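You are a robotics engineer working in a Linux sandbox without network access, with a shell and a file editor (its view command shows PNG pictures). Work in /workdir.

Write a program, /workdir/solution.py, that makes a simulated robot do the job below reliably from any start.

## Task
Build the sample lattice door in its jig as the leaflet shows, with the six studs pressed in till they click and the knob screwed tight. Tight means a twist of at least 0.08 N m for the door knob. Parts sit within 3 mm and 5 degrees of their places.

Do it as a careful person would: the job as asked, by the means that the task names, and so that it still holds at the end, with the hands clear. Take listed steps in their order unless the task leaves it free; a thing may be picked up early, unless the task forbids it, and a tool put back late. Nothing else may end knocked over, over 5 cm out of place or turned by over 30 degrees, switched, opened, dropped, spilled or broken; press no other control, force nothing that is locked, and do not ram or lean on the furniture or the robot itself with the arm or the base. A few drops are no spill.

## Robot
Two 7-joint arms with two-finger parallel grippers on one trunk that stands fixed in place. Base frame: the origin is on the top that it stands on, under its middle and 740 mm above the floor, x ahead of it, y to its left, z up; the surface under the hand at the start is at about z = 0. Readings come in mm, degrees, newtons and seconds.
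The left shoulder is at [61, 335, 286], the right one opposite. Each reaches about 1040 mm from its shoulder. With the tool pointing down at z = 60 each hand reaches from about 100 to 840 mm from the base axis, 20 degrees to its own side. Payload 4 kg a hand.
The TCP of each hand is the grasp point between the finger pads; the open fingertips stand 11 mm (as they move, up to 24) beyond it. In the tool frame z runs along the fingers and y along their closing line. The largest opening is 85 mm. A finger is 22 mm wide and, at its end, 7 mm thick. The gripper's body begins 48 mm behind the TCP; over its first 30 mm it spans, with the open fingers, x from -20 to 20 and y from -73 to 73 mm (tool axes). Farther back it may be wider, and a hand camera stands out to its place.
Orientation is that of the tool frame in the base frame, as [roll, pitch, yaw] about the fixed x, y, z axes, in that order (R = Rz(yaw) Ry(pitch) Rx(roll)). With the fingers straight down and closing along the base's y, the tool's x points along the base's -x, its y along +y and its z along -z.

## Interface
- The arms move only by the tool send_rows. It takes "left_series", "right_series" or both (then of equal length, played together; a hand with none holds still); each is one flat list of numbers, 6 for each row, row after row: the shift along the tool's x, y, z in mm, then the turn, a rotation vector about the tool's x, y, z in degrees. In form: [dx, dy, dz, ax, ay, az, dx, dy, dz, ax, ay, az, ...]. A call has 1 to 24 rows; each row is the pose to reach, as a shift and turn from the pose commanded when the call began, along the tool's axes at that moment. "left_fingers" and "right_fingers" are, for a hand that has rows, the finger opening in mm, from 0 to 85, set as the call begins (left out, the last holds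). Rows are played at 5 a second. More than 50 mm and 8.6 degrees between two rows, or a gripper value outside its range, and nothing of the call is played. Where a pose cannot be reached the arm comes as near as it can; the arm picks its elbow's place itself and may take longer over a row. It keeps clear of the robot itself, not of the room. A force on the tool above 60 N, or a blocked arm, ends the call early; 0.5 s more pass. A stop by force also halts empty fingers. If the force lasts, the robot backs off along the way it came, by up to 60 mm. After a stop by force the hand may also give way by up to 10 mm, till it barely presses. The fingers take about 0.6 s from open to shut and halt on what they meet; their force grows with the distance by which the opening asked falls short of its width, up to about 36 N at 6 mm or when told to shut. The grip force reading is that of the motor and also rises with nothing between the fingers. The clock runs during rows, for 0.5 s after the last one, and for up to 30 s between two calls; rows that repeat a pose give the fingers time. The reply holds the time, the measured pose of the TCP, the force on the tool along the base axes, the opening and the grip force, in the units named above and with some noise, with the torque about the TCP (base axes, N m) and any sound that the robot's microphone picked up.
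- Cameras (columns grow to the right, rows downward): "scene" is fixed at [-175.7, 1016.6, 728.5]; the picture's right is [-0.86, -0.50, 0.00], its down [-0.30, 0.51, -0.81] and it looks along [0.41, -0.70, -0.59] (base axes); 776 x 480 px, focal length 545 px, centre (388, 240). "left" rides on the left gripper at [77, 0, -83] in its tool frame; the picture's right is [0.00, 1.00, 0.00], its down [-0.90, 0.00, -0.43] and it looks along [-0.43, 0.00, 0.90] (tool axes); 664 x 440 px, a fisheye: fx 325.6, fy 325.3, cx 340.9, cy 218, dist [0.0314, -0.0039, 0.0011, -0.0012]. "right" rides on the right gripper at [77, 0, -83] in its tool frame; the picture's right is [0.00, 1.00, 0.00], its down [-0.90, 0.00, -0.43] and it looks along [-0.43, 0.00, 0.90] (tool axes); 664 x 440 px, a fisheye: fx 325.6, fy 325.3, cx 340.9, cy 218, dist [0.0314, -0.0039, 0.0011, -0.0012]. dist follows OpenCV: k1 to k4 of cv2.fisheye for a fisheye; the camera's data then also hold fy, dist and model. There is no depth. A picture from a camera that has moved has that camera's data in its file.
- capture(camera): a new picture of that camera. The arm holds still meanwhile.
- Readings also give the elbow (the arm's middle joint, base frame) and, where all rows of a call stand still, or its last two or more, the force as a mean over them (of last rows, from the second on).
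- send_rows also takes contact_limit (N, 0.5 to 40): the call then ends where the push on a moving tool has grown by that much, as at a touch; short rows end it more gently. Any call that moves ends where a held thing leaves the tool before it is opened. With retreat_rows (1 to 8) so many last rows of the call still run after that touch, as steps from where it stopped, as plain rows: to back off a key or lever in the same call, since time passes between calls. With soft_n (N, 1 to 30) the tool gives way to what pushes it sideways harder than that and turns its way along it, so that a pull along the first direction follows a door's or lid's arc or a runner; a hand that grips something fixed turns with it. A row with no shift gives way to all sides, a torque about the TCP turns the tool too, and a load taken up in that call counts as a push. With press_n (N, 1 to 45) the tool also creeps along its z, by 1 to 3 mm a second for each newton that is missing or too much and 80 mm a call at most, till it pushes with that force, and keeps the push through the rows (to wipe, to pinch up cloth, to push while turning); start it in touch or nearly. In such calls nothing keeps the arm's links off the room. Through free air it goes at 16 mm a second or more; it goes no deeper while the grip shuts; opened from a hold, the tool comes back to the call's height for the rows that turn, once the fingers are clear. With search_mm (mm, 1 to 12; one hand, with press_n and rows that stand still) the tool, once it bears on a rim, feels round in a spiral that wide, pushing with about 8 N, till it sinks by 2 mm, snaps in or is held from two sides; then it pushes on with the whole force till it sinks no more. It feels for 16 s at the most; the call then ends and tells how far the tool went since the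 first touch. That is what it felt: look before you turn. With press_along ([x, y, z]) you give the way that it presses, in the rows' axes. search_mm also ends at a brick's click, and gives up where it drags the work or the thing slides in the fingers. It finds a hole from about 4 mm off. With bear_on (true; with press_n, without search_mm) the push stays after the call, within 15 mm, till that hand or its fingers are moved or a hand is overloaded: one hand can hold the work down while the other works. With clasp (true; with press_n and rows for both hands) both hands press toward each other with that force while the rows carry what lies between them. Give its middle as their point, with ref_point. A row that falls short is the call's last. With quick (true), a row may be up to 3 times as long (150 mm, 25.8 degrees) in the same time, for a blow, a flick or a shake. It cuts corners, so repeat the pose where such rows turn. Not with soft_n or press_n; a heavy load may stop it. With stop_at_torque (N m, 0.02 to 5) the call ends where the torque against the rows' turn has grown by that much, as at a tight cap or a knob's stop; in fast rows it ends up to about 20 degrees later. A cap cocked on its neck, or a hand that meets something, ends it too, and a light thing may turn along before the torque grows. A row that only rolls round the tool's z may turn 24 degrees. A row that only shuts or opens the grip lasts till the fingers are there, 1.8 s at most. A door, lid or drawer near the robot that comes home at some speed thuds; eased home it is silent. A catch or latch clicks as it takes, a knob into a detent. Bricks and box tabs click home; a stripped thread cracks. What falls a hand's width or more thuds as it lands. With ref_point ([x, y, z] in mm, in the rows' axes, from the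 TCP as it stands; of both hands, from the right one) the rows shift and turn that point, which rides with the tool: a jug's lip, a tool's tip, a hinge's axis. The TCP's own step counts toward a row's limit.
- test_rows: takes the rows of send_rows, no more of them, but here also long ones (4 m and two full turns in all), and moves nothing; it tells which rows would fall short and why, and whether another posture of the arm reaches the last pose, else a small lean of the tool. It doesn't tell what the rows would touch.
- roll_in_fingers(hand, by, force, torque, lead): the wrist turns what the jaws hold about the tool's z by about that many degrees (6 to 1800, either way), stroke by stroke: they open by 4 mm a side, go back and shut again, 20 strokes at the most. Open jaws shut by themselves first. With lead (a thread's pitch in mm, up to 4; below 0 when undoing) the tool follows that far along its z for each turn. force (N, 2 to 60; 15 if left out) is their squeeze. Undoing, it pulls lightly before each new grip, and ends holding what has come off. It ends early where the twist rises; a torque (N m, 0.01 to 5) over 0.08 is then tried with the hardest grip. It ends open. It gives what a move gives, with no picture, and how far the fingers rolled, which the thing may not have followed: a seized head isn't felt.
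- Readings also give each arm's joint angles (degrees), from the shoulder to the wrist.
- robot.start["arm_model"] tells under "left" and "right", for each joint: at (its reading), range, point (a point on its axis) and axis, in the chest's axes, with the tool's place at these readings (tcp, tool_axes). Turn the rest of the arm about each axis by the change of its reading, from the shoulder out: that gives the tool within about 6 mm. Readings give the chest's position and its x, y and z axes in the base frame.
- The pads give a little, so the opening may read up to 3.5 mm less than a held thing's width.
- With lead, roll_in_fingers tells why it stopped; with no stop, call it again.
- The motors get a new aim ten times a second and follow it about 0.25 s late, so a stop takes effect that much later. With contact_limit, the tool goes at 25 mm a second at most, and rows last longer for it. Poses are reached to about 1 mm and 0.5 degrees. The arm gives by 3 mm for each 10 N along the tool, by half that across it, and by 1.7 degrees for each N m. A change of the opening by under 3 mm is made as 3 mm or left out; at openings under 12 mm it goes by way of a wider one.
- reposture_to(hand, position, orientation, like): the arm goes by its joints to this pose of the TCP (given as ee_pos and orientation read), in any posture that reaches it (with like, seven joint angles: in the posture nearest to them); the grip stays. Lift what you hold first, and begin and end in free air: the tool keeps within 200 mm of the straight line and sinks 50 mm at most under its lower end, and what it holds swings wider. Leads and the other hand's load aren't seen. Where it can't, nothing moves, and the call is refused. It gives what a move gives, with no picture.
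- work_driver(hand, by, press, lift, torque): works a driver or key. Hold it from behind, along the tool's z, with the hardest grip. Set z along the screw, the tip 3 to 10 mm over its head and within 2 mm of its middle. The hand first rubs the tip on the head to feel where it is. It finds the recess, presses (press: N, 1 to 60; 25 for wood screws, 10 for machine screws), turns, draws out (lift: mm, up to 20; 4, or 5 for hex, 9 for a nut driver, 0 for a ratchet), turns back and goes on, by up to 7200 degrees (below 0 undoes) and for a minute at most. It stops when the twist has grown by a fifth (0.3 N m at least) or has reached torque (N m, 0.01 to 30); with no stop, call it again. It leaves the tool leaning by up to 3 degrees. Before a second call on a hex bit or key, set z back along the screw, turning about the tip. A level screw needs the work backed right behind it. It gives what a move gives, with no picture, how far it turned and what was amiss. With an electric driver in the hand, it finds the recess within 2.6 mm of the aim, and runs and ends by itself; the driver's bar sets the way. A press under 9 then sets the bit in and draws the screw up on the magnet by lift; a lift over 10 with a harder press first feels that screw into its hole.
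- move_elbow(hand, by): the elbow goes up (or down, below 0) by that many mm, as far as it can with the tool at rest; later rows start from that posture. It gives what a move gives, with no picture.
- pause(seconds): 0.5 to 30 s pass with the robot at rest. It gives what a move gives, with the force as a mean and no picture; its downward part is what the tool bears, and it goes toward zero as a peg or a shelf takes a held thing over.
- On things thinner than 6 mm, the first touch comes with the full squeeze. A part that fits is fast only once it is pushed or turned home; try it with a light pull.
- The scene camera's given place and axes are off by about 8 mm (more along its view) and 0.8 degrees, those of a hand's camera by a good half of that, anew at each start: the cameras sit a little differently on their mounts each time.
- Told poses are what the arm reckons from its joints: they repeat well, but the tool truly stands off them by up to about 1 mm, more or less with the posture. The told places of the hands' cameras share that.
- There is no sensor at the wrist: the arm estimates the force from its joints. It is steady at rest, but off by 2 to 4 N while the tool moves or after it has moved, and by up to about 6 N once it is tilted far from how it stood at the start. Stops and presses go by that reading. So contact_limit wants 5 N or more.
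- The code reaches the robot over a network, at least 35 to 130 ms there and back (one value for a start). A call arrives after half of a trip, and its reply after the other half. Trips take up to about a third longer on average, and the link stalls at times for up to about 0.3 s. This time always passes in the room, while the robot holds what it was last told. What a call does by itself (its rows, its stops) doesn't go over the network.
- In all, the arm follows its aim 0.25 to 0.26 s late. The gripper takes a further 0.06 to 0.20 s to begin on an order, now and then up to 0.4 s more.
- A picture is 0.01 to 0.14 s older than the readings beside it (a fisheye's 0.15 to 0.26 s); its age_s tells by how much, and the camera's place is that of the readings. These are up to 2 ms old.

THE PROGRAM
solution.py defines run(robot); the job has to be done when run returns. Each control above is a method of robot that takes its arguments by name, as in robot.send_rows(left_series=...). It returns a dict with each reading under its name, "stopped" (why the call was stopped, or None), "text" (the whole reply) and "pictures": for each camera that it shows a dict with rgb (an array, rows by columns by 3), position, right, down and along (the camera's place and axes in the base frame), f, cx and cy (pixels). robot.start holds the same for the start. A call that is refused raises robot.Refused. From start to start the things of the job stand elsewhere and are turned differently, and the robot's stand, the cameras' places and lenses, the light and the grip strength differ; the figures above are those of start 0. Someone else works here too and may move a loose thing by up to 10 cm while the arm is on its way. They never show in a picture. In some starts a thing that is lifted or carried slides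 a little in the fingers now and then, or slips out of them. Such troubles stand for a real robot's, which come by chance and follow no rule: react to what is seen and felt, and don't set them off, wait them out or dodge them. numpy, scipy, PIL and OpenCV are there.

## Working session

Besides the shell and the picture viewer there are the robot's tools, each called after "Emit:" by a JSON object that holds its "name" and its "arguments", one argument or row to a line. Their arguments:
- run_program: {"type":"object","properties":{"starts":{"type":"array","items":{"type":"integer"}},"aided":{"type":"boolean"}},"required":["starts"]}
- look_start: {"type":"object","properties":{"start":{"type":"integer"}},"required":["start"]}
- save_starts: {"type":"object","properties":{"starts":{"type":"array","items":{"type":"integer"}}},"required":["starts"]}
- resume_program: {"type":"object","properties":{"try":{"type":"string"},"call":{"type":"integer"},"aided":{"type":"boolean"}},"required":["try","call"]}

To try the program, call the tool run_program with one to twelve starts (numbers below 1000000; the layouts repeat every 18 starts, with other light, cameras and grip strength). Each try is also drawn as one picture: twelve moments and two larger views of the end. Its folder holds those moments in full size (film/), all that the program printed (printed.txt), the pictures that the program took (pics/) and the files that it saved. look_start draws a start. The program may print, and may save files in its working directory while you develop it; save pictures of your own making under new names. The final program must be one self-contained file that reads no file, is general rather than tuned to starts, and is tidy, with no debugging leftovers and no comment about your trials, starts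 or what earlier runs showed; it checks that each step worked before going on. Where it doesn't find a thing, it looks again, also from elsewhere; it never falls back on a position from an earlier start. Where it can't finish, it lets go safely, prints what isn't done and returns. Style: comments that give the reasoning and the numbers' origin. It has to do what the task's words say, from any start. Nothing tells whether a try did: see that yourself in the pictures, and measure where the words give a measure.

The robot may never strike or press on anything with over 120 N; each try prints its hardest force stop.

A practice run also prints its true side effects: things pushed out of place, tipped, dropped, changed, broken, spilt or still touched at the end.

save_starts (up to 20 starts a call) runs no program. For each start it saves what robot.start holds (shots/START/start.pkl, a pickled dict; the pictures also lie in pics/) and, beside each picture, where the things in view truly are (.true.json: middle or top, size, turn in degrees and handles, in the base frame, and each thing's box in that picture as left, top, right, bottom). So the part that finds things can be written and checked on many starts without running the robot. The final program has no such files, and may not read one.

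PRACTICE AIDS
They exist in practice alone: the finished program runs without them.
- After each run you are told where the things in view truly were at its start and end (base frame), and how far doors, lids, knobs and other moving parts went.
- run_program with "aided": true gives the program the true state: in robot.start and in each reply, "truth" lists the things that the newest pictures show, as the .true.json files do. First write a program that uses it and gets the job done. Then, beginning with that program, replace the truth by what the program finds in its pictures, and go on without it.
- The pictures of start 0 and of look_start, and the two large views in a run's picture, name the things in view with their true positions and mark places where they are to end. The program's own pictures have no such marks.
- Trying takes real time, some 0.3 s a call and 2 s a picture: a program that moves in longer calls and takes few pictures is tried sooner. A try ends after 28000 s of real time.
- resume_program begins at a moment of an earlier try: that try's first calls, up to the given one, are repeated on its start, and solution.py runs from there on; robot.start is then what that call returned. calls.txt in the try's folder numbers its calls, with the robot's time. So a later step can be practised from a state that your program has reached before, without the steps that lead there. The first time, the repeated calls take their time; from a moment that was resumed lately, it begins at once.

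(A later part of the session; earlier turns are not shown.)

```bash
cd /workdir && cat src/a_geometry.py src/b_shapes.py src/e_solids.py
```

```text
import functools
import itertools
import math

import cv2
import numpy as np
from scipy.spatial.transform import Rotation

HANDS = ("left", "right")


# ---------------------------------------------------------------------------
# Poses: 4x4 matrices, in mm and degrees
# ---------------------------------------------------------------------------

def at(x=0.0, y=0.0, z=0.0):
    pose = np.eye(4)
    pose[:3, 3] = x, y, z
    return pose


def about(axis, degrees):
    c, s = math.cos(math.radians(degrees)), math.sin(math.radians(degrees))
    i, j = (axis + 1) % 3, (axis + 2) % 3
    pose = np.eye(4)
    pose[i, i], pose[i, j], pose[j, i], pose[j, j] = c, -s, s, c
    return pose


def rx(degrees):
    return about(0, degrees)


def ry(degrees):
    return about(1, degrees)


def rz(degrees):
    return about(2, degrees)


def flat(x, y, yaw, z=0.0):
    return at(x, y, z) @ rz(yaw)


def raised(pose, height):
    return at(z=height) @ pose


def yaw_of(pose):
    return math.degrees(math.atan2(pose[1, 0], pose[0, 0]))


def inverse(pose):
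    back = np.eye(4)
    back[:3, :3] = pose[:3, :3].T
    back[:3, 3] = -pose[:3, :3].T @ pose[:3, 3]
    return back


def apply(pose, points):
    return np.asarray(points, float) @ pose[:3, :3].T + pose[:3, 3]


def step_between(start, end):
    """Shift and rotation vector from one pose to another, in the first one's axes."""
    change = inverse(start) @ end
    return np.r_[change[:3, 3], Rotation.from_matrix(change[:3, :3]).as_rotvec(degrees=True)]


def stepped(pose, step):
    change = at(*step[:3])
    change[:3, :3] = Rotation.from_rotvec(step[3:], degrees=True).as_matrix()
    return pose @ change


def length(vectors):
    return np.linalg.norm(vectors, axis=-1)


def unit(vectors):
    return vectors / np.maximum(length(vectors), 1e-9)[..., None]


def grid_of(*axes):
    """All combinations of the given values, one to a row."""
    return np.stack(np.meshgrid(*axes, indexing="ij"), -1).reshape(-1, len(axes)).astype(float)


DOWN = rx(180)  # fingers down, the camera's side of the hand toward +x


# ---------------------------------------------------------------------------
# Shapes of the things
# ---------------------------------------------------------------------------

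class Blocks:
    """A union of boxes (x0, x1, y0, y1, z0, z1), with round holes (x, y, z) in its top faces."""

    def __init__(self, boxes, holes=(), pitch=2.5):
        self.boxes = np.sort(np.array(boxes, float).reshape(-1, 3, 2), axis=2)
        self.holes = np.array(holes, float).reshape(-1, 3)
        axes, points, tangents = np.eye(3), [], []
        for box, axis, side_i, side_j in itertools.product(self.boxes, range(3), (0, 1), (0, 1)):
            i, j = (axis + 1) % 3, (axis + 2) % 3
            span = box[axis, 1] - box[axis, 0] - 2
            count = max(1, int(span / pitch))
            edge = np.zeros((count, 3))
            edge[:, axis] = box[axis, 0] + 1 + (np.arange(count) + 0.5) / count * span
            edge[:, i], edge[:, j] = box[i, side_i], box[j, side_j]
            # A real edge has material in one of the four quarters round it, or in three.
            filled = sum(self.contains(edge + 0.2 * (a * axes[i] + b * axes[j])).astype(int)
                         for a in (-1, 1) for b in (-1, 1))
            points += list(edge[filled % 2 == 1])
            tangents += [axes[axis]] * int((filled % 2).sum())
        for hole, angle in itertools.product(self.holes, np.arange(12) * math.pi / 6):
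            points.append(hole + HOLE_RADIUS * np.array([math.cos(angle), math.sin(angle), 0]))
            tangents.append([-math.sin(angle), math.cos(angle), 0])
        points, first = np.unique(np.round(points, 2), axis=0, return_index=True)
        self.points, self.tangents = points, np.array(tangents)[first]

    def contains(self, points):
        points = points[:, None]
        return ((points > self.boxes[..., 0]) & (points < self.boxes[..., 1])).all(2).any(1)

    def outline(self, eye):
        seen = ~self.hides(self.points, eye)
        return self.points[seen], self.tangents[seen]

    def hides(self, points, eye, margin=-0.05):
        way = unit(eye - points)[:, None]
        way = np.where(np.abs(way) < 1e-9, 1e-9, way)
        near = (self.boxes[..., 0] - margin - points[:, None]) / way
        far = (self.boxes[..., 1] + margin - points[:, None]) / way
        enter, leave = np.minimum(near, far).max(2), np.maximum(near, far).min(2)
        return ((leave > enter) & (leave > 0)).any(1)


class Turned:
    """A solid of revolution about the z of the frame `axis`, with a profile (radius, z) from the bottom up."""

    def __init__(self, profile, boxes, axis=at()):
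        self.profile, self.axis = np.array(profile, float), axis
        self.boxes = np.array(boxes, float).reshape(-1, 3, 2)

    def contains(self, points, margin=0.0):
        radii, heights = self.profile.T
        limit = np.interp(points[..., 2], heights + 1e-6 * np.arange(len(heights)), radii)
        return ((np.hypot(points[..., 0], points[..., 1]) < limit + margin)
                & (points[..., 2] > heights[0] - margin) & (points[..., 2] < heights[-1] + margin))

    def outline(self, eye):
        """The silhouette: where the line of sight grazes a flank or a rim."""
        eye = apply(inverse(self.axis), eye)
        bearing, distance = math.atan2(eye[1], eye[0]), max(math.hypot(eye[0], eye[1]), 1e-6)
        points, tangents = [], []
        for start, end in zip(self.profile, self.profile[1:]):
            along = unit(end - start)
            cosine = (start[0] - along[0] / (along[1] + 1e-9) * (start[1] - eye[2])) / distance
            if abs(cosine) < 1:
                count = max(1, int(length(end - start) / 1.2))
                for k, side in itertools.product(range(count), (-1, 1)):
                    r, z = start + (end - start) * (k + 0.5) / count
                    angle = bearing + side * math.acos(cosine)
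                    points.append((r * math.cos(angle), r * math.sin(angle), z))
                    tangents.append((along[0] * math.cos(angle), along[0] * math.sin(angle), along[1]))
        for r, z in self.profile[self.profile[:, 0] > 0]:
            for angle in np.linspace(0, 2 * math.pi, int(4 * r) + 4, endpoint=False):
                points.append((r * math.cos(angle), r * math.sin(angle), z))
                tangents.append((-math.sin(angle), math.cos(angle), 0))
        points, tangents = np.array(points), np.array(tangents)
        sight = points[:, None] + unit(eye - points)[:, None] * np.arange(-30, 30, 0.4)[:, None]
        grazing = ~self.contains(sight, -0.08).any(1)
        points, tangents, sight = points[grazing], tangents[grazing], sight[grazing]
        # All tangents get the same sense round the silhouette, so that inside and outside are known.
        beside = 0.6 * unit(np.cross(eye - points, tangents))[:, None]
        wrong = self.contains(sight + beside).sum(1) < self.contains(sight - beside).sum(1)
        return apply(self.axis, points), np.where(wrong[:, None], -tangents, tangents) @ self.axis[:3, :3].T

    def hides(self, points, eye, margin=-0.05):
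        points, eye = apply(inverse(self.axis), points), apply(inverse(self.axis), eye)
        way = unit(eye - points)
        nearest = ((np.array([0, 0, self.profile[:, 1].mean()]) - points) * way).sum(1)
        reach = np.maximum(nearest[:, None] + np.arange(-20, 20, 1.0), 0)
        return self.contains(points[:, None] + way[:, None] * reach[..., None], margin).any(1)


def between(start, end, centres, width):
    """The stretches that remain of start..end when notches of that width are cut out."""
    ends = [start] + [centre + side * width / 2 for centre in centres for side in (-1, 1)] + [end]
    return list(zip(ends[::2], ends[1::2]))


# All sizes below were measured on the parts with the hand cameras.  The door's frame has its origin
# in the middle of the jig, x toward the head rail and y toward the hinge stile.  Each part's frame
# lies in the middle of its underside, with x along its length.
HOLE_RADIUS = 2.7
BOARD_TOP = 12.0
LAP_FLOOR = 10.0  # laps, pockets and ledges all lie at half the frame's thickness
FRAME_TOP = 20.0
STILE_Y = 71.0
RAIL_X = (-156.0, -45.0, 156.0)  # kick, lock and head rail
BAR_Y = (-20.0, 20.0)
BAR_X = (12.25, 55.5, 98.75)
PANEL_X, LATTICE_X = -100.5, 55.5
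PIN_X, PIN_Y, PIN_TOP = -6.0, -2.8, 31.0
STUD_SHANK, STUD_HEAD = 16.2, 12.0
STUD_AXIS = at(z=7) @ ry(90)  # a stud's frame is that of a lying one, with x from the shank to the head


def jig_shape():
    boxes = [(-190, 190, -100, 100, 0, BOARD_TOP),
             (-128, -73, -56.7, 56.7, 11, 16), (-15, 126.2, -56.7, 56.7, 11, 16)]  # the white pads
    for s in (-1, 1):  # the fences
        boxes += [(s * 170.3, s * 185, -82.5, 82.5, 11, 15),
                  (-130.5, -69.5, s * 85.3, s * 99.5, 11, 15), (29.5, 90.5, s * 85.3, s * 99.5, 11, 15)]
    return Blocks(boxes, pitch=4)


def stile_shape(inner):
    """inner: the side (+1 or -1 along y) that has the pockets for the short bars."""
    boxes = [(-170, 170, -14, 14, 0, LAP_FLOOR), (-141.7, -59.4, -14, 14, 1, FRAME_TOP),
             (-30.5, 141.7, -14 * inner, 7.2 * inner, 1, FRAME_TOP)]
    boxes += [(a, b, -14, 14, 1, FRAME_TOP) for a, b in between(-30.5, 141.7, BAR_X, 10.8)]
    if inner > 0:
        boxes.append((PIN_X - 2, PIN_X + 2, PIN_Y - 2, PIN_Y + 2, 1, PIN_TOP))
    return Blocks(boxes, [(x, 0, LAP_FLOOR) for x in RAIL_X])


def rail_shape(right_side, left_side):
    """Each long side (-y, +y) is "plain" or takes the "muntin" (with the panels' ledge) or the "bars"."""
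    boxes = [(-56.8, 56.8, -14, 14, 0, LAP_FLOOR), (-85, 85, -7.2, 7.2, LAP_FLOOR, FRAME_TOP)]
    for s, kind in ((-1, right_side), (1, left_side)):
        centres, width = {"plain": ((), 0), "muntin": ((0,), 16.4), "bars": (BAR_Y, 10.8)}[kind]
        boxes += [(a, b, 0, s * 14, LAP_FLOOR, FRAME_TOP) for a, b in between(-85, 85, centres, width)]
        if kind == "muntin":
            boxes.append((-56.8, 56.8, 0, s * 19, 0, LAP_FLOOR))
    return Blocks(boxes, [(s * STILE_Y, 0, FRAME_TOP) for s in (-1, 1)])


SHAPES = {
    "hinge stile": stile_shape(-1),
    "lock stile": stile_shape(1),
    "kick rail": rail_shape("muntin", "plain"),
    "lock rail": rail_shape("bars", "muntin"),
    "head rail": rail_shape("plain", "bars"),
    "muntin": Blocks([(-47.7, 47.7, -8, 8, 0, 12)]),
    "panel": Blocks([(-41, 41, -24, 24, 0, 6), (-31.8, 31.8, -14.8, 14.8, 1, 17)]),
    "long bar": Blocks([(-93, 93, -5, 5, 0, 5.6)] + [
        (a, b, -5, 5, 1, 12) for a, b in between(-93, 93, (-43.25, 0, 43.25), 11.2)], pitch=2),
    "short bar": Blocks([(-63.6, 63.6, -5, 5, 5.6, 12)] + [
        (a, b, -5, 5, 0, 11) for a, b in between(-63.6, 63.6, BAR_Y, 11)], pitch=2),
    "stud": Turned([(0, -STUD_SHANK), (1.4, -STUD_SHANK), (2.8, -13.5), (2.8, 0), (6.8, 0), (6.8, 7), (6, 9.8),
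                    (3.5, 11.5), (0, STUD_HEAD)],
                   [(-STUD_SHANK, 0, -2.8, 2.8, 4.2, 9.8), (0, STUD_HEAD, -6.8, 6.8, 0, 13.8)], STUD_AXIS),
    "knob": Turned([(0, 0), (6, 0), (6, 14.5), (12, 14.5), (12, 24.5), (10, 26.8), (5.5, 28.5), (0, 29)],
                   [(-6, 6, -6, 6, 0, 14.5), (-12, 12, -12, 12, 14.5, 29)]),
    # The studs' empty rack is no part of the door, but it lies among the parts and resembles them.
    "rack": Blocks([(-111, 111, -16, 16, 0, 20)]),
    "jig": jig_shape(),
    "leaflet": Blocks([(-210, 210, 0, 0.5, 0, 297)], pitch=6),  # an A3 sheet on a stand
}


def fingertip(opening):
    """How far the fingertips stand beyond the TCP: they swing forward as they close (found by touch)."""
    return float(np.interp(opening, (0, 14, 28, 45, 65, 85), (24.8, 25.0, 24.4, 22.6, 18.6, 11.7)))


def finger_boxes(opening):
    """Both fingers with their linkages, as boxes in the tool frame (one hand seen by the other's camera)."""
    y, tip = opening / 2, fingertip(opening)
    one = np.array([(-11, 11, y, y + 7, tip - 38, tip),
                    (-8, 8, y + 6, y + 13.5, tip - 38, tip - 9),
                    (-14, 14, y, y + 28, tip - 56, tip - 33),
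                    (-20, 20, y + 2, y + 14, -60, tip - 40),
                    (-19, 19, y + 12, 64 + y / 3.5, -72, tip - 56),
                    (-38, 38, 0, 40, -100, -72)])
    return np.vstack([one, one * (1, 1, -1, -1, 1, 1)])


# ---------------------------------------------------------------------------
# Keeping clear of things
# ---------------------------------------------------------------------------

class Solids:
    """Oriented boxes: their middles' poses and their half sizes."""

    def __init__(self, poses=(), halves=()):
        self.poses, self.halves = np.reshape(poses, (-1, 4, 4)), np.reshape(halves, (-1, 3))

    def __add__(self, other):
        return Solids(np.concatenate([self.poses, other.poses]), np.concatenate([self.halves, other.halves]))

    def along(self, poses):
        """A copy at each of the poses."""
        poses = np.reshape(poses, (-1, 1, 4, 4))
        return Solids(poses @ self.poses, np.tile(self.halves, (len(poses), 1)))

    def extents(self):
        return (np.abs(self.poses[:, :3, :3]) @ self.halves[..., None])[..., 0]

    def gaps(self, other, enough=6.0):
        """For each of the other's boxes its distance by separating axes; below 0 where they overlap."""
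        middles, theirs = self.poses[:, :3, 3], other.poses[:, :3, 3]
        low, high = (middles - self.extents).min(0, initial=np.inf), (middles + self.extents).max(0, initial=-np.inf)
        near = np.flatnonzero(((theirs + other.extents + enough > low) & (theirs - other.extents - enough < high)).all(1))
        i, j = np.nonzero((np.abs(middles[:, None] - theirs[near])
                           < self.extents[:, None] + other.extents[near] + enough).all(2))
        j = near[j]
        a, b = self.poses[i, :3, :3], other.poses[j, :3, :3]
        rows_a, rows_b = a.transpose(0, 2, 1), b.transpose(0, 2, 1)
        crossed = np.cross(rows_a[:, :, None], rows_b[:, None]).reshape(-1, 9, 3)
        axes = unit(np.concatenate([rows_a, rows_b, crossed], 1))
        along = (np.abs(axes @ (middles[i] - theirs[j])[..., None]) - np.abs(axes @ a) @ self.halves[i, :, None]
                 - np.abs(axes @ b) @ other.halves[j, :, None])[..., 0]
        gaps = np.full(len(theirs), float(enough))
        np.minimum.at(gaps, j, np.where(length(axes) > 0.5, along, -np.inf).max(1, initial=-np.inf))
        return gaps

    def gap(self, other, enough=6.0):
        return self.gaps(other, enough).min(initial=enough)


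def solids(boxes, pose=at(), margin=0.0):
    boxes = np.sort(np.reshape(boxes, (-1, 3, 2)), axis=2)
    return Solids([pose @ at(*middle) for middle in boxes.mean(2)], np.diff(boxes)[..., 0] / 2 + margin)


def solids_of(things, margin=0.0):
    return sum((solids(thing.shape.boxes, thing.pose, margin) for thing in things), Solids())


def rod(start, end, radius):
    """An eight-sided prism round a cylinder, made of four boxes."""
    axis = unit(end - start)
    pose = at(*(start + end) / 2)
    pose[:3, 2], pose[:3, 0] = axis, unit(np.cross(axis, (0.6, 0.8, 0.01)))
    pose[:3, 1] = np.cross(axis, pose[:3, 0])
    return Solids([pose @ rz(45 * k) for k in range(4)], [(radius, 0.42 * radius, length(end - start) / 2)] * 4)


@functools.lru_cache(None)
def hand_solids(opening):
    """The hand in the tool frame: fingers, a block on its back, the camera, the camera's module, the wrist."""
    fingers = finger_boxes(opening)
    return (solids(fingers[[0, 1, 6, 7]]) + solids(fingers[[2, 3, 4, 8, 9, 10]], margin=2)
            + solids([(-56, 100, -18, 18, -120, -78), (0, 82, -46, 46, -160, -136)], margin=4)
            + rod(np.array([0, 0, -70]), np.array([0, 0, -170]), 42)
            + rod(np.array([0, 0, -170]), np.array([0, 0, -350]), 52))


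def fixtures(jig, leaflet):
    """What stands round the jig, as measured from it with the cameras, with some room to spare."""
    sheet = (0, 60, -8, 297)
    walls = [(-2000, 2000, 415, 900, 0, 2000), (1220, 1700, -2000, 2000, 0, 2000)]
    neighbours = [(556, 680, 60, 180, 0, 15), (608, 665, -28, 28, 0, 45), (582, 740, -100, -68, 0, 25),
                  (690, 1100, -170, 200, 0, 100), (-1100, -580, -100, 200, 0, 35), (-1100, -680, -100, 200, 0, 100)]
    their_leaflets = [(605, 1200, *sheet), (-1200, -595, *sheet)]
    return (solids([(-210, 210, *sheet)], leaflet, 6) + solids(walls, jig, 12) + solids(neighbours, jig, 6)
            + solids(their_leaflets, jig @ at(y=205) @ LEAFLET_ON_STAND, 10))


BENCH = solids([(-2000, 2000, -2000, 2000, -100, 0)])
# The camera mast between the arms: its foot with a bracket, and the pole that leans back from it.
MAST = solids([(-130, 46, -46, 46, 0, 70), (-130, 70, -30, 30, 70, 140), (-300, 25, -25, 25, 140, 1200)], margin=12)
```

```bash
cd /workdir && cat src/c_sight.py src/d_finding.py; cat dev/dbg.py dev/r_x5.py dev/lg.sh dev/mv.sh dev/build.py dev/dry.sh
```

```text
# ---------------------------------------------------------------------------
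# Pictures, and fitting shapes to the edges in them
# ---------------------------------------------------------------------------

CAMERA_IN_TOOL = at(77, 0, -83) @ ry(-25.5) @ rz(90)  # as the task gives it


class Frame:
    """A pose that a fit may correct."""

    def __init__(self, pose, spread=(0,) * 6):
        self.expect(pose, spread)

    def expect(self, pose, spread):
        """spread: how far the truth may lie from this pose, along and about the frame's own axes."""
        self.pose, self.expected, self.spread = pose, pose, np.array(spread, float)


class Thing(Frame):
    def __init__(self, kind, pose, spread=(0,) * 6):
        super().__init__(pose, spread)
        self.kind = kind

    @property
    def shape(self):
        return SHAPES[self.kind]

    @property
    def place(self):
        return self.pose[:3, 3]

    @property
    def corners(self):
        return apply(self.pose, grid_of(*zip(self.shape.boxes.min((0, 2)), self.shape.boxes.max((0, 2)))))

    def hides(self, points, eye, margin):
        back = inverse(self.pose)
        return self.shape.hides(apply(back, points), apply(back, eye), margin)


def camera_pose(data):
    pose = at(*data["position"])
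    u, _, vt = np.linalg.svd(np.array([data["right"], data["down"], data["along"]], float).T)
    pose[:3, :3] = u @ vt
    return pose


class Picture:
    """A hand camera's picture.  mount: the Frame that corrects the camera's told place on the hand."""

    def __init__(self, data, mount, opening):
        self.rgb = np.asarray(data["rgb"], np.uint8)
        self.focal = np.array([data["f"], data["fy"]], float)
        self.centre = np.array([data["cx"], data["cy"]], float)
        self.distortion = list(data["dist"])
        self.told = camera_pose(data)
        self.mount = mount
        # The arm stands off its told pose by up to 1 mm, differently in each posture.
        self.slack = Frame(at(), (0.5, 0.5, 0.5, 0.1, 0.1, 0.1))
        self.usable = self.without_fingers(opening)

    @property
    def pose(self):
        return self.told @ self.slack.pose @ self.mount.pose

    @property
    def eye(self):
        return self.pose[:3, 3]

    def project(self, points, pose=None):
        x, y, z = np.moveaxis(apply(inverse(self.pose if pose is None else pose), points), -1, 0)
        radius = np.hypot(x, y) + 1e-9
        angle = np.minimum(np.arctan2(radius, z), 1.5)
        scale = angle * np.polyval(self.distortion[3::-1] + [1], angle * angle) / radius
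        return self.centre + self.focal * np.stack([x * scale, y * scale], -1)

    def without_fingers(self, opening):
        """A mask that leaves out the picture's rim, the lens's dark corners and the hand's own fingers."""
        rows, columns = np.indices(self.rgb.shape[:2])
        mask = (np.hypot(columns - self.centre[0], rows - self.centre[1]) < 335).astype(np.uint8)
        mask[:2] = mask[-2:] = mask[:, :2] = mask[:, -2:] = 0
        for box in finger_boxes(opening):
            corners = grid_of(*(np.linspace(low, high, 4) for low, high in box.reshape(3, 2)))
            pixels = self.project(corners, CAMERA_IN_TOOL @ self.mount.pose)
            cv2.fillConvexPoly(mask, cv2.convexHull(np.round(pixels).astype(np.int32)), 0)
        return cv2.erode(mask, np.ones((7, 7), np.uint8))

    def sample(self, image, pixels, interpolation=cv2.INTER_LINEAR):
        """The image's values at a two-dimensional array of pixels."""
        pixels = np.clip(pixels, -9, 3000).astype(np.float32)
        return cv2.remap(image, pixels[..., 0], pixels[..., 1], interpolation)

    def slopes(self):
        """Per pixel the colour gradient's tensor (xx, xy, yy) and the gradient of yellowness."""
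        image = cv2.GaussianBlur(self.rgb.astype(np.float32), (0, 0), 0.7)
        image = np.dstack([image, 200 * yellowness(image)])
        dx, dy = (cv2.Sobel(image, cv2.CV_32F, *order) / 8 for order in ((1, 0), (0, 1)))
        products = [(a[..., :3] * b[..., :3]).sum(2) for a, b in ((dx, dx), (dx, dy), (dy, dy))]
        return np.dstack(products) * self.usable[..., None], np.dstack([dx[..., 3], dy[..., 3]]) * self.usable[..., None]

    def colours(self):
        """Per pixel how surely it is not the green bench (0 to 1), and how much redder and yellower it is."""
        image = cv2.GaussianBlur(self.rgb.astype(np.float32), (0, 0), 0.8)
        logs = np.log(image + 6)
        tint = logs[..., :2] - logs[..., 1:]
        lit = (self.usable > 0) & (image[..., 1] > 35)
        # The colour cast differs by camera and across a picture; the greenest pixels are the bench's.
        tint -= np.median(tint[lit & (tint[..., 0] <= np.percentile(tint[lit, 0], 12))], 0)
        for _ in range(2):
            bench = (lit & (length(tint) < 0.1)).astype(np.float32)[..., None]
            sums = cv2.blur(cv2.blur(np.dstack([tint * bench, bench]), (91, 91)), (91, 91))
            tint -= sums[..., :2] / (sums[..., 2:] + 0.02)
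        # The bench's own mottling reaches 0.07; where red is clipped, the tint tells nothing.
        covered = np.clip((np.hypot(tint[..., 0], 0.7 * tint[..., 1]) - 0.07) / 0.08, 0, 1)
        return np.dstack([np.maximum(covered, image[..., 0] > 245), tint]).astype(np.float32)

    def shows(self, pixels):
        inside = ((pixels >= 0) & (pixels <= np.array(self.usable.shape[::-1]) - 1)).all(-1)
        index = np.round(pixels * inside[..., None]).astype(int)
        return inside & (self.usable[index[..., 1], index[..., 0]] > 0)


def yellowness(colours):
    """0 for grey and about so for the bench, 0.4 for the light wood, 0.8 for brass."""
    return 1 - 3 * (colours[..., 2] + 4) / (colours.sum(-1) + 12)


def may_hide(other, thing, eye):
    """A quick test by the two things' bounds as seen from above the eye's foot."""
    a, b = ((c[:, :2] - eye[:2]) / np.maximum(eye[2] - c[:, 2:], 1) for c in (other.corners, thing.corners))
    return bool((a.min(0) < b.max(0)).all() and (b.min(0) < a.max(0)).all())


class Edges:
    """The edges that a thing should show in a picture, and the contrast found across each of them."""

    PITCH = 0.5  # pixels between the samples across an edge

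    def __init__(self, picture, thing, others):
        self.picture, self.thing = picture, thing
        eye = picture.eye
        local, tangents = thing.shape.outline(apply(inverse(thing.pose), eye))
        points = apply(thing.pose, local)
        pixels = picture.project(points)
        along = picture.project(points + tangents @ thing.pose[:3, :3].T) - pixels
        # Under half a pixel to the millimetre an edge is too far off, or seen too much end on.
        keep = picture.shows(pixels) & (length(along) > 0.5)
        for other in others:
            if other is not thing and keep.any() and may_hide(other, thing, eye):
                keep[keep] = ~other.hides(points[keep], eye, -0.6)
        self.local, self.points, self.pixels = local[keep], points[keep], pixels[keep]
        self.lengthwise = (np.abs(tangents[keep, 0]) > 0.9) & isinstance(thing.shape, Blocks)
        self.along = unit(along[keep])
        self.across = self.along[:, ::-1] * (1, -1)
        self.count = len(self.local)
        if self.count:
            # How far each sample moves across its edge for a millimetre along each base axis.
            self.gradient = np.stack([((picture.project(self.points + axis) - self.pixels) * self.across).sum(1)
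                                      for axis in np.eye(3)], 1)

    def support(self, pixels, chosen=slice(None)):
        """0 to 1 for each sample: how clearly the picture has an edge of that direction at those pixels."""
        x, y = self.across[chosen].T
        if isinstance(self.thing.shape, Turned):
            dx, dy = np.moveaxis(self.picture.sample(self.picture.slopes[1], pixels), -1, 0)
            across, along = np.maximum(dx * x + dy * y, 0), np.abs(dx * y - dy * x)
        else:
            xx, xy, yy = np.moveaxis(self.picture.sample(self.picture.slopes[0], pixels), -1, 0)
            square = np.maximum(xx * x * x + 2 * xy * x * y + yy * y * y, 0)
            across, along = np.sqrt(square), np.sqrt(np.maximum(xx + yy - square, 0))
        clear = np.maximum(across - along, 0)
        return clear / (clear + 8)

    def contrast(self, offsets):
        picture = self.picture
        wider = offsets[0] - 0.75 + self.PITCH * np.arange(len(offsets) + 3)
        line = self.pixels[:, None] + self.across[:, None] * wider[:, None]
        image = picture.rgb.astype(np.float32)
        colours = sum(picture.sample(image, line + k * self.along[:, None], cv2.INTER_CUBIC)
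                      for k in (-1.5, 0, 1.5)) / 3
        if isinstance(self.thing.shape, Turned):
            # Highlights make strong edges inside a brass thing; its lack of blue marks the true outline.
            change = np.maximum(colours[:, :-3, 2] - colours[:, 3:, 2], 0) * 1.5
        else:
            change = length(colours[:, 3:] - colours[:, :-3])
        shown = picture.shows(line)
        return change / 1.5 * shown[:, 3:] * shown[:, :-3]

    def jacobian(self, pose):
        """Pixels across the edge for each mm and degree by which the thing moves in this frame."""
        turning = np.cross(self.points - pose[:3, 3], self.gradient) * math.pi / 180
        return np.hstack([self.gradient @ pose[:3, :3], turning @ pose[:3, :3]])

    def found(self, reach):
        """For each sample the offset of the edge that the picture shows, and how much to trust it."""
        offsets = np.arange(-reach, reach + 0.1, self.PITCH)
        c = self.contrast(offsets)
        peaks = (c[:, 1:-1] >= c[:, 2:]) & (c[:, 1:-1] > c[:, :-2])
        merit = peaks * c[:, 1:-1] * np.exp(-(offsets[1:-1] / reach) ** 2)
        best, rows = merit.argmax(1) + 1, np.arange(self.count)
        before, peak, after = c[rows, best - 1], c[rows, best], c[rows, best + 1]
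        offset = offsets[best] + self.PITCH / 2 * (before - after) / np.minimum(before - 2 * peak + after, -1e-6)
        # Two parallel edges within the blur of each other can't be told apart.
        apart = self.pixels[:, None] - self.pixels
        gap = np.abs((apart * self.across[:, None]).sum(2))
        crowded = ((gap > 0.8) & (gap < 3) & (np.abs((apart * self.along[:, None]).sum(2)) < 4)
                   & (np.abs(self.along @ self.along.T) > 0.9)).any(1)
        trust = np.clip((peak - 4) / 10, 0, 1) * (merit.max(1) > 0) * np.where(crowded, 0.1, 1)
        return np.clip(offset, -reach, reach), trust


def edges_of(pictures, things, others):
    sets = (Edges(picture, thing, others) for picture in pictures for thing in things)
    return [edges for edges in sets if edges.count >= 4]


def search(pictures, thing, others, ranges):
    """Try a grid of poses within the ranges (along and about the thing's axes) and take the best."""
    sets = edges_of(pictures, [thing], others)
    if not sets:
        return
    # Grid steps of about two pixels, which is the width of an edge; coarser if that is too many.
    speed = np.max([np.percentile(np.abs(edges.jacobian(thing.pose)), 90, axis=0) for edges in sets], 0)
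    counts = np.abs(ranges) * speed / 2
    while np.prod(2 * np.ceil(counts) + 1) > 6000:
        counts *= 0.9
    steps = grid_of(*(np.linspace(-r, r, 2 * n + 1) if n else [0] for r, n in zip(ranges, np.ceil(counts).astype(int))))
    turns = Rotation.from_rotvec(steps[:, 3:], degrees=True).as_matrix()
    score = np.zeros(len(steps))
    for edges in sets:
        chosen = slice(None, None, 1 + edges.count // 160)
        moved = np.einsum("hij,nj->hni", turns, edges.local[chosen]) + steps[:, None, :3]
        pixels = edges.picture.project(moved, inverse(thing.pose) @ edges.picture.pose)
        score += edges.support(pixels, chosen).sum(1) * chosen.step
    far = length(steps / np.maximum(ranges, 1e-6))
    thing.pose = stepped(thing.pose, steps[np.argmax(score * (1 - 0.03 * far))])


def agreement(pictures, thing, others):
    """How well the pictures bear the thing out where it is believed to be: (0 to 1, weight of evidence)."""
    sets = edges_of(pictures, [thing], others)
    if sum(edges.count for edges in sets) < 15:
        return 0.0, 0.0
    values = np.concatenate([
        edges.support(edges.pixels + edges.across * np.array([-0.7, 0, 0.7])[:, None, None]).max(0) for edges in sets])
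    # Wood grain passes for an edge along a part, so it is the edges across it that tell parts apart.
    crosswise = values[~np.concatenate([edges.lengthwise for edges in sets])]
    quality = math.sqrt(values.mean() * crosswise.mean()) if len(crosswise) > 5 else 0.8 * values.mean()
    return quality, (crosswise - 0.3).sum()


def refine(pictures, things, free, others=(), reaches=(4, 3, 2, 2)):
    """Robust least squares: move the free frames (things, mounts, slacks) till the things' edges fit."""
    column = {frame: 6 * i + np.arange(6) for i, frame in enumerate(free)}
    stiffness = 1 / np.maximum(np.concatenate([frame.spread for frame in free]), 1e-4) ** 2
    for reach in reaches:
        blocks = []
        for edges in edges_of(pictures, things, others):
            camera = -edges.jacobian(edges.picture.pose)
            slopes = {edges.thing: edges.jacobian(edges.thing.pose),
                      edges.picture.mount: camera, edges.picture.slack: camera}
            frames = [frame for frame in slopes if frame in column]
            if frames:
                blocks.append((np.concatenate([column[frame] for frame in frames]),
                               np.hstack([slopes[frame] for frame in frames]), *edges.found(reach)))
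        strain = np.concatenate([step_between(frame.pose, frame.expected) for frame in free])
        step = np.zeros(len(stiffness))
        for _ in range(6):
            normal, pull = np.diag(stiffness), stiffness * strain
            for index, jacobian, offset, trust in blocks:
                # Neighbouring samples share their errors, so each counts as if good to 1.5 pixels only.
                weight = trust / (1 + ((offset - jacobian @ step[index]) / (reach / 4)) ** 2) / 1.5 ** 2
                normal[np.ix_(index, index)] += (jacobian.T * weight) @ jacobian
                pull[index] += jacobian.T @ (weight * offset)
            step = np.linalg.solve(normal, pull)
        for frame in free:
            frame.pose = stepped(frame.pose, step[column[frame]])


# ---------------------------------------------------------------------------
# Finding things on the bench
# ---------------------------------------------------------------------------

class Family:
    """Kinds of things with one outline (length, width) and one range of yellowness against the bench."""

    def __init__(self, kinds, outline, yellow, turns=(0,), leeway=(6, 6, 0, 0, 0, 3)):
        self.kinds, self.outline, self.yellow, self.turns, self.leeway = kinds, outline, yellow, turns, leeway


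LIGHT, DARK, BRASS, ANY = (0.07, 0.6), (-0.2, 0.2), (0.17, 3), (-3, 3)
JIG_FAMILY = Family(("jig",), (380, 200), ANY)
# Large before small: a short part's outline also fits into a long one's.
FAMILIES = (
    Family(("hinge stile", "lock stile"), (340, 28), LIGHT, (0, 180)),
    Family(("rack",), (222, 32), LIGHT),
    Family(("kick rail", "lock rail", "head rail"), (170, 28), LIGHT, (0, 180)),
    Family(("panel",), (82, 48), DARK, leeway=(6, 6, 0, 0, 0, 5)),
    Family(("muntin",), (95, 16), LIGHT, leeway=(6, 5, 0, 0, 0, 4)),
    Family(("long bar",), (186, 10), DARK, leeway=(7, 4, 0, 0, 0, 2)),
    Family(("short bar",), (127, 10), DARK, leeway=(7, 4, 0, 0, 0, 3)),
    Family(("stud",), (28, 10), BRASS, (0, 180), (7, 4, 0, 0, 0, 24)),
    Family(("knob",), (20, 20), BRASS, leeway=(10, 10, 0, 0, 0, 0)),
)
FAMILY_OF = {kind: family for family in FAMILIES for kind in family.kinds}
ON_BENCH = (5, 5, 0.3, 0.2, 0.1, 10)  # the spread of a thing that lies flat
LEAFLET_ON_STAND = at(z=6) @ rx(-30)
COLUMNS = np.array([(60, 330), (60, -330), (0, 0)])  # the arms' feet and the mast hide what lies behind them


def sharpness(picture, points):
    """How good a look the camera has at these points: near and steep is best."""
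    sight = picture.eye - points
    quality = np.maximum(sight[..., 2], 0) / length(sight) ** 2 * 300
    for column in COLUMNS:
        to_column, way = column - points[..., :2], sight[..., :2]
        along = np.clip((to_column * way).sum(-1) / (length(way) ** 2 + 1e-6), 0, 1)
        quality = quality * (length(to_column - along[..., None] * way) > 47)
    return quality


def best_pictures(pictures, thing, count=3):
    def worth(picture):
        points = np.vstack([thing.corners, thing.place])
        return (picture.shows(picture.project(points)) * sharpness(picture, points) ** 0.5).mean()
    return sorted(pictures, key=worth, reverse=True)[:count]


class TopView:
    """The pictures merged into one view from above, on a square round the given pose."""

    HEIGHT = 6.0  # every part has wood or brass at about this height

    def __init__(self, pictures, middle, half, cell):
        self.middle, self.cell = middle, cell
        ticks = np.arange(-half, half + cell / 2, cell)
        x, y = np.meshgrid(ticks, ticks)
        self.points = apply(middle, np.dstack([x, y, np.full_like(x, self.HEIGHT)]))
        sums, self.seen = np.zeros(x.shape + (4,), np.float32), np.zeros(x.shape)
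        for picture in pictures:
            pixels = picture.project(self.points)
            colours = picture.sample(picture.colours, pixels)
            quality = picture.shows(pixels) * sharpness(picture, self.points)
            self.seen = np.maximum(self.seen, quality)
            # Bare bench is proof of an empty place, while anything else may only stand in the line of sight.
            weight = quality ** 4 * (4 - 3 * colours[..., 0])
            sums += weight[..., None] * np.dstack([colours, np.ones_like(weight)])
        self.covered, self.red, self.yellow = np.moveaxis(sums[..., :3] / (sums[..., 3:] + 1e-9), -1, 0)
        self.covered[self.seen < 0.2] = 0.5

    def under(self, pose, outline):
        mask = np.zeros(self.seen.shape, np.uint8)
        corners = np.array([(-1, -1, 0), (1, -1, 0), (1, 1, 0), (-1, 1, 0)]) * (*outline, 0) / 2
        cells = apply(inverse(self.middle) @ pose, corners)[:, :2] / self.cell + len(mask) // 2
        return cv2.fillConvexPoly(mask, np.round(cells).astype(np.int32), 1) > 0

    def erase(self, thing):
        self.covered[self.under(thing.pose, 2 * np.abs(thing.shape.boxes[:, :2]).max((0, 2)) + 3)] = 0.15

    def proposals(self, family, count, allowed):
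        """(score, pose) where the family's outline is filled and has bare bench round it, best first."""
        # A part may reach over onto the grey table, which is not green either, but less red than any wood.
        image = (self.covered * np.clip(0.4 + 2.5 * (self.red + self.yellow / 2), 0.5, 1)).astype(np.float32)
        image = self.covered.astype(np.float32) if family.yellow == ANY else image
        size, centre = len(image), len(image) // 2
        long, wide = (2 * round(side / self.cell / 2 - 0.5) + 1 for side in family.outline)
        rim = max(2, round(6 / self.cell))
        found = []
        for angle in np.arange(0, 180, np.clip(500 / family.outline[0], 2.5, 15)):
            turned = cv2.warpAffine(image, cv2.getRotationMatrix2D((centre, centre), angle, 1), (size, size))
            score = cv2.blur(turned, (long, wide))
            for axis, (side, strip) in enumerate(((wide, (long, rim)), (long, (rim, wide)))):
                beside, away = cv2.blur(turned, strip), side // 2 + rim
                score -= (np.roll(beside, away, axis) + np.roll(beside, -away, axis)) / 4
            peaks = (score > 0.4) & (score >= cv2.dilate(score, np.ones((7, 7), np.uint8)))
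            found += [(score[i, j], self.middle @ rz(angle) @ at((j - centre) * self.cell, (i - centre) * self.cell))
                      for i, j in np.argwhere(peaks)]
        poses, tried = [], []
        for score, pose in sorted(found, key=lambda entry: -entry[0])[:3000]:
            if len(poses) == count:
                break
            if not allowed(pose) or any((np.abs(apply(back, pose[:3, 3])[:2]) < np.add(family.outline, 8) / 2).all()
                                        for back in tried):
                continue
            tried.append(inverse(pose))
            inside = self.under(pose, np.subtract(family.outline, 3))
            if family.yellow[0] < self.yellow[inside].mean() < family.yellow[1] and self.red[inside].mean() > 0.1:
                poses.append((score, pose))
                trace("   proposal", family.kinds[0], round(score, 2), pose[:2, 3], self.yellow[inside].mean())  # DBG
        return poses

    def leaflet_foot(self):
        """Roughly the middle of the leaflet's lower edge, which stands some 210 mm behind the jig's middle."""
        along = np.linspace(-200, 200, 41)
        inside = grid_of(along, (5, 12), (0,))
        outside = np.vstack([grid_of(along, (-6,), (0,)), grid_of((-218, 218), np.linspace(0, 20, 8), (0,))])

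        def contrast(pose):
            cells = (apply(pose, points)[:, :2] / self.cell + len(self.seen) // 2 for points in (inside, outside))
            within, without = (self.covered[tuple(cell.astype(int).T[::-1])].mean() for cell in cells)
            return within - without

        places = grid_of(np.arange(-140, 141, 10), np.arange(160, 270, 5), np.arange(-12, 12.1, 1.5))
        return self.middle @ max((flat(*place) for place in places), key=contrast)


def fit_leaflet(pictures, foot):
    leaflet = Thing("leaflet", foot @ LEAFLET_ON_STAND, (15, 4, 3, 0.2, 0.6, 1))
    search(pictures, leaflet, (), (24, 4, 0, 0, 0, 0))
    refine(pictures, [leaflet], [leaflet], (), (6, 4, 3, 2))
    return leaflet.pose


def identify(pictures, family, pose, others, kinds=None):
    """Fit each kind of the family, either way round, near the pose.  Gives the best and its agreement."""
    fits, kinds = [], kinds or family.kinds
    for kind, turn in itertools.product(kinds, family.turns):
        thing = Thing(kind, pose @ rz(turn), ON_BENCH)
        views = best_pictures(pictures, thing)
        if not fits or len(family.kinds) == 1:
            search(views, thing, others, family.leeway)
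        else:
            thing.pose = fits[0][2].pose @ rz(turn)
        refine(views, [thing], [thing], others, (3, 2, 2))
        fits.append((*agreement(views, thing, others), thing))
    trace("   fits", [(t.kind[:4], round(e), round(float(q), 2)) for q, e, t in fits])  # DBG
    quality, _, thing = max(fits, key=lambda fit: fit[1])
    return thing, quality


# ---- development only ----
import pickle, time, traceback
np.set_printoptions(precision=1, suppress=True, linewidth=220)
_LOG = []
_ST = {"clock": 0.0, "n": 0}
def trace(*a):
    if not _LOG: _LOG.append(open("log.txt", "w"))
    print("%6.1f" % _ST["clock"], *[round(float(x), 2) if isinstance(x, (float, np.floating)) else x for x in a], file=_LOG[0], flush=True)
def _extra(text):
    return [l[:300] for l in text.split("\n") if l.strip() and not l.startswith(("clock", "left_", "right_", "chest", "left joints", "right joints", "stops so far"))]
def trace_move(arm, aim, options):
    r = arm.reply; _ST["clock"] = r["clock"]; d = arm.pose[:3, 3] - aim[:3, 3]
    o = {k[:7]: v for k, v in options.items() if k not in ("press_along", "ref_point")}
    trace("  .", arm.name[0], arm.pose[:3, 3], "d", d, round(length(step_between(aim, arm.pose)[3:]), 1), "F", np.array(r[arm.name + "_force"]), "w", arm.width, o or "", np.round(arm.joints).astype(int), _extra(arm.text) or "")
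_PICS = []
def trace_picture(arm, picture):
    _ST["n"] += 1; picture.number = _ST["n"]; _PICS.append((arm.name, arm.width, arm.pose, arm.mount.pose)); trace("  picture", _ST["n"], arm.name)
    pickle.dump(_PICS, open("pics.pk", "wb"))
def dump(bench, name="state.pk"):
    pickle.dump({"jig": bench.jig.pose, "leaflet": bench.leaflet, "loose": [(t.kind, t.pose) for t in bench.loose], "fitted": [(t.kind, t.pose) for t in bench.fitted], "mounts": [a.mount.pose for a in bench.arms]}, open(name, "wb"))
def drag(j, thing, local, way, force, turn=0):
    before=thing.pose.copy(); arm, pose = j.upright_over(apply(thing.pose, local), 0, (0,12,-12,24,-24))
    arm.arrive(raised(pose,10),20,1.2); arm.move(raised(pose,-3),3,contact_limit=5); arm.press(force,[arm.aim]*3)
    shift=thing.pose[:3,:3]@np.array([*way,0.]); p=arm.aim[:3,3]
    arm.press(force, rows_between(arm.aim, at(*shift)@at(*p)@rz(turn)@at(*-p)@arm.aim, 4, 5)); arm.glide(rows_between(arm.aim, raised(arm.aim,60),6))
    pic=j.look(thing.place+shift/2,190); j.take_stock([pic]); now=min((t for t in j.loose if t.kind==thing.kind),key=lambda t:length(t.place-before[:3,3]-shift/2))
    seen,q=identify([pic],FAMILY_OF[thing.kind],now.pose,[t for t in j.things if t is not now],[thing.kind]); now.expect(seen.pose,ON_BENCH)
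    trace("DRAG",thing.kind,way,force,turn,step_between(before,seen.pose),q)
def run(robot):
    job = Job(robot); t=time.process_time()
    try:
        job.first_survey(); job.first_survey=lambda:None
        if abs(job.jig.place[1]-20)<10:
            get=lambda k,i=0: sorted((t for t in job.loose if t.kind==k),key=lambda t:length(t.place-(305,223,0)))[i]
            drag(job,get('stud'),(3.5,0,13.8),(-20,0),7)
            drag(job,get('stud',1),(3.5,0,13.8),(0,16),7)
            drag(job,get('stud',2),(3.5,0,13.8),(0,0),7,60)
            drag(job,get('panel',1),(0,0,17),(20,10),7)
            drag(job,get('short bar',2),(0,0,12),(0,20),7)
            drag(job,get('lock stile'),(25,0,20),(20,0),8)
            return
        job.build(); print("built",round(time.process_time()-t))
    except Exception: trace(traceback.format_exc()); print(traceback.format_exc()[-300:])
#!/bin/bash
# lg.sh run_start [from to] : log without moves
grep -v "^ *[0-9.]*   \. \|proposal\|  fits\|picture\| found \|aligned\|calibration" /workdir/runs/$1/log.txt | awk -v a=${2:-0} -v b=${3:-99999} '$1>=a && $1<=b' | cut -c1-170
#!/bin/bash
awk -v a=$2 -v b=$3 '$1>=a && $1<=b' /workdir/runs/$1/log.txt | grep -v "proposal\|  fits" | sed 's/  */ /g; s/\[ /[/g' | cut -c1-${4:-230}
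import glob,sys,re
src=''.join(open(f).read() for f in sorted(glob.glob('/workdir/src/[a-z]_*.py')))
if sys.argv[1:]==['final']: src=''.join(l for l in src.splitlines(True) if '# DBG' not in l)
else: src+=open('/workdir/dev/dbg.py').read()+''.join(open('/workdir/dev/'+f).read() for f in sys.argv[1:])
open('/workdir/solution.py','w').write(src); compile(src,'solution.py','exec'); print(len(src.splitlines()),'lines')
#!/bin/bash
# dry.sh starts... : two at a time, 150 s each at most
cd /workdir/dev; python3 -c "import lib"; printf '%s\n' "$@" | xargs -P2 -I{} sh -c 'timeout 150 python3 t11.py {} 2>&1 | tail -1 | grep . || echo {} TIMEOUT'
```

```bash
cd /workdir && ls runs/014_start7 && dev/lg.sh 014_start7 | tail -30; echo; tail -70 runs/014_start7/log.txt | sed 's/  */ /g; s/\[ /[/g' | cut -c1-240 | head -60
```

```text
calls.txt
film
film.png
log.txt
pics
pics.pk
printed.txt
solution.py
state.pk
 775.7 in hand [-0.91, 1.13, -0.14, -0.23, -0.3, 0.18] 0.75
 779.3 lowered 9.05
 784.7 wiggled 0.05
 789.0 misfit short bar [-0.43, -0.47, -0.17, 0.28, -0.03, -0.26] 0.95 0.63
 789.0 PLAN short bar left seat [ 178.  -265.7    0.1] [ 0.   0.  27.4] 0.0
 808.2 inspected short bar [ 0.4  0.6 -0.   0.   0.   0.1] 0.64
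 823.5 in hand [-0.57, -0.24, -0.04, 0.04, -0.59, -0.24] 0.69
 825.5 in hand [-0.74, -0.39, -0.24, 0.06, -0.17, -0.09] 0.69
 829.2 lowered 7.88
 834.6 wiggled -1.12
 838.5 misfit short bar [0.72, 0.0, -1.0, -0.0, 0.12, 0.08] 1.37 0.76
 838.5 PLAN short bar left seat [ 137.4 -101.5    0.2] [ 0.   0.  27.4] 0.0
 842.0 inspected short bar [ 0.9 -0.8 -0.   0.   0.   0.1] 0.63
 854.2 in hand [0.92, -0.2, -0.28, 0.04, 0.14, -0.29] 0.7
 856.4 in hand [2.35, -0.28, 0.42, 0.06, 0.31, -0.17] 0.71
 860.3 lowered 4.26
 865.7 wiggled -0.74
 869.0 misfit short bar [-0.16, -0.52, -1.29, 0.06, -0.15, 0.39] 1.76 0.72
 869.0 PLAN knob left seat [422.9 -77.8   0.4] [-0.   0.  39.6] 0.0
 873.2 inspected knob [ 1.  -2.   0.  -0.  -0.  -0.1] 0.71
 886.8 in hand [0.64, 0.07, -0.98, -0.02, 0.42, 0.0] 0.58
 888.7 in hand [0.67, 0.13, -0.91, -0.04, 0.52, 0.0] 0.59
 892.1 knob lowered 8.62
 922.9 MISHAP the left arm does not get to its goal
 922.9 DROPPED knob [247.9 126.1  78.4]
 924.1 MISHAP the left arm finds no way to its rest
 924.1 MISHAP the left arm finds no way to its rest
 924.1 MISHAP the left arm finds no way to its rest
 924.1 MISHAP the left arm finds no way to its rest
 924.1 Traceback (most recent call last):

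 866.6 . l [323.3 20.9 47.6] d [-1.2 0.1 -1.8] 0.4 F [0.4 -0.8 1.5] w 13.9 {'left_fi': 14.5} [38 37 -16 113 19 32 -67] 
 868.1 . l [324.2 20.9 64.6] d [-0.3 0.1 -0.8] 0.4 F [-1.6 -0.6 0. ] w 13.9 [37 35 -17 113 18 34 -66] 
 869.0 . l [324.1 22.2 81.3] d [-0.9 0.4 -1.1] 0.4 F [0.7 -1.3 0.2] w 49.9 {'left_fi': 50.0} [36 33 -19 112 16 38 -65] 
 869.0 picture 104 left
 869.0 aligned [0.43, -0.94, 1.16, -0.12, -0.1, -0.12]
 869.0 misfit short bar [-0.16, -0.52, -1.29, 0.06, -0.15, 0.39] 1.76 0.72
 869.0 PLAN knob left seat [422.9 -77.8 0.4] [-0. 0. 39.6] 0.0
 873.2 . l [422.6 -78.2 92.7] d [-0.3 -0.4 -1.9] 0.3 F [-1. -0.9 1.3] w 49.9 {'left_fi': 50.0} [34 47 -26 81 22 57 -35] 
 873.2 picture 105 left
 873.2 fits [('knob', 31, 0.71)]
 873.2 inspected knob [1. -2. 0. -0. -0. -0.1] 0.71
 876.4 . l [420.3 -79.2 92.8] d [-0.6 -0.4 -1.8] 0.4 F [0.1 -0.3 1.1] w 49.9 {'left_fi': 50.0} [34 47 -26 82 22 57 -35] 
 877.6 . l [419.9 -79. 60.3] d [-1. -0.2 -1.7] 0.4 F [-0.7 -0.8 2.8] w 36.0 {'left_fi': 36.0} [35 50 -25 83 23 53 -36] 
 878.5 . l [420. -78.9 60.6] d [-0.9 -0.1 -1.4] 0.4 F [-0.7 -0.7 2.7] w 36.0 [35 50 -25 83 23 52 -36] 
 879.5 . l [421.1 -79.1 61.6] d [0.2 -0.3 -0.4] 0.2 F [-1.1 -0.4 2.2] w 36.0 [35 50 -24 83 24 52 -36] 
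 881.3 . l [420.3 -78.7 39.8] d [-0.6 0.1 -0.2] 0.2 F [0.5 -0.8 2.8] w 36.0 {'contact': 7} [35 51 -24 84 24 50 -37] 
 882.4 . l [420.4 -78.7 40. ] d [-0.5 0.1 -0. ] 0.2 F [1.1 -0.6 2.8] w 24.5 {'left_fi': 0.0} [35 51 -24 84 24 50 -37] 
 884.0 . l [420.7 -78.6 94.5] d [-0.2 0.2 -0.1] 0.2 F [-0.8 -1.1 0. ] w 24.5 [34 47 -27 82 23 57 -36] 
 886.8 . l [251.3 126.8 93.8] d [0.2 0.2 -0.8] 0.2 F [-0.4 -1.9 0.6] w 24.5 [24 22 -28 133 22 29 -40] 
 886.8 picture 106 left
 886.8 aligned [-1.19, -0.97, 0.68, -0.31, 0.02, 0.06]
 886.8 in hand [0.64, 0.07, -0.98, -0.02, 0.42, 0.0] 0.58
 888.7 . l [250.6 125.4 88.5] d [-0.4 -0.2 -0.2] 0.2 F [-1.2 -0.8 0.6] w 24.5 [25 22 -27 134 22 27 -41] 
 888.7 picture 107 left
 888.7 aligned [-1.33, -0.81, 0.95, -0.37, 0.0, 0.09]
 888.7 in hand [0.67, 0.13, -0.91, -0.04, 0.52, 0.0] 0.59
 890.6 . l [251.8 125.7 88.2] d [0.4 -0.1 -0.3] 0.2 F [-0.6 -0.8 0.7] w 24.5 [25 22 -27 135 23 26 -41] 
 892.1 . l [251.5 126.7 81.7] d [0.1 0.9 8.2] 0.2 F [0.6 -0.7 1. ] w 24.5 {'contact': 5} [26 23 -26 135 24 24 -42] ["stopped in row 5 (left hand): the force on the tool changed by as much as was asked; the commanded pose now lies on the row
 892.1 knob lowered 8.62
 893.3 . l [251.3 126.5 78.8] d [-0.2 -0.2 -2.9] 0.0 F [0.3 -0.6 2.1] w 24.5 {'press_n': 5.0} [27 24 -25 136 25 24 -42] 
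 915.3 . l [251.4 126.2 77.7] d [0.1 -0.3 -1.1] 179.9 F [0.8 -0.4 1.1] w 37.2 [1 40 -65 134 59 42 100] ['fingers rolled: 360.0', 'strokes: 3']
 915.3 picture 108 left
 919.5 . l [250.4 126.4 78.9] d [-0.9 -0.1 0.1] 69.4 F [-0.9 -0.6 1.6] w 37.2 [8 97 -122 135 73 117 176] ['left hand out of reach, approached as far as the arm can: row 14 (row 14: joint 6, 7 at its end (1 is at the shoulder); short by 1.0 
 920.4 . l [250. 126.3 78.5] d [-1.3 -0.2 -0.3] 69.4 F [-0.6 -0.2 1.3] w 37.2 [8 97 -122 135 73 117 175] 
 921.2 . l [248.8 126.2 78.4] d [-2.5 -0.3 -0.4] 69.4 F [-0.2 -1.5 1.2] w 37.2 [9 97 -122 135 73 117 175] ['left hand out of reach, approached as far as the arm can: row 1 (row 1: joint 6, 7 at its end (1 is at the shoulder); short by 1.0 m
 922.1 . l [248.9 126.2 78.4] d [-2.4 -0.3 -0.4] 69.4 F [-0.2 -1.2 1.2] w 37.2 [9 97 -122 135 73 117 175] 
 922.9 . l [247.9 126.1 78.4] d [-3.4 -0.4 -0.4] 68.9 F [0.4 0. 0.7] w 37.2 [9 97 -122 135 73 117 175] ['left hand out of reach, approached as far as the arm can: row 1 (row 1: joint 6, 7 at its end (1 is at the shoulder); short by 1.0 mm a
 922.9 MISHAP the left arm does not get to its goal
 922.9 DROPPED knob [247.9 126.1 78.4]
 924.1 . l [247.7 126.6 100.6] d [-3.6 0.1 0.2] 68.9 F [-0.8 -0.4 1.3] w 37.2 [9 93 -124 134 69 116 175] 
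 924.1 MISHAP the left arm finds no way to its rest
 924.1 MISHAP the left arm finds no way to its rest
 924.1 MISHAP the left arm finds no way to its rest
 924.1 MISHAP the left arm finds no way to its rest
 924.1 Traceback (most recent call last):
 File "solution.py", line 1792, in run
 job.build(); print("built",round(time.process_time()-t))
 ~~~~~~~~~^^
 File "solution.py", line 1725, in build
 self.fit_next([seat for seat in seats if seat.thing is None])
 ~~~~~~~~~~~~~^^^^^^^^^^^^^^^^^^^^^^^^^^^^^^^^^^^^^^^^^^^^^^^^
 File "solution.py", line 1626, in fit_next
 self.seek([family], self.last_place)
 ~~~~~~~~~^^^^^^^^^^^^^^^^^^^^^^^^^^^
 File "solution.py", line 1252, in seek
 picture, spots, counted = self.look(spots[0], 290), spots[1:], len(pictures)
 ~~~~~~~~~^^^^^^^^^^^^^^^
 File "solution.py", line 1137, in look
 if self.travel(arm, pose, 85):
 ~~~~~~~~~~~^^^^^^^^^^^^^^^
```

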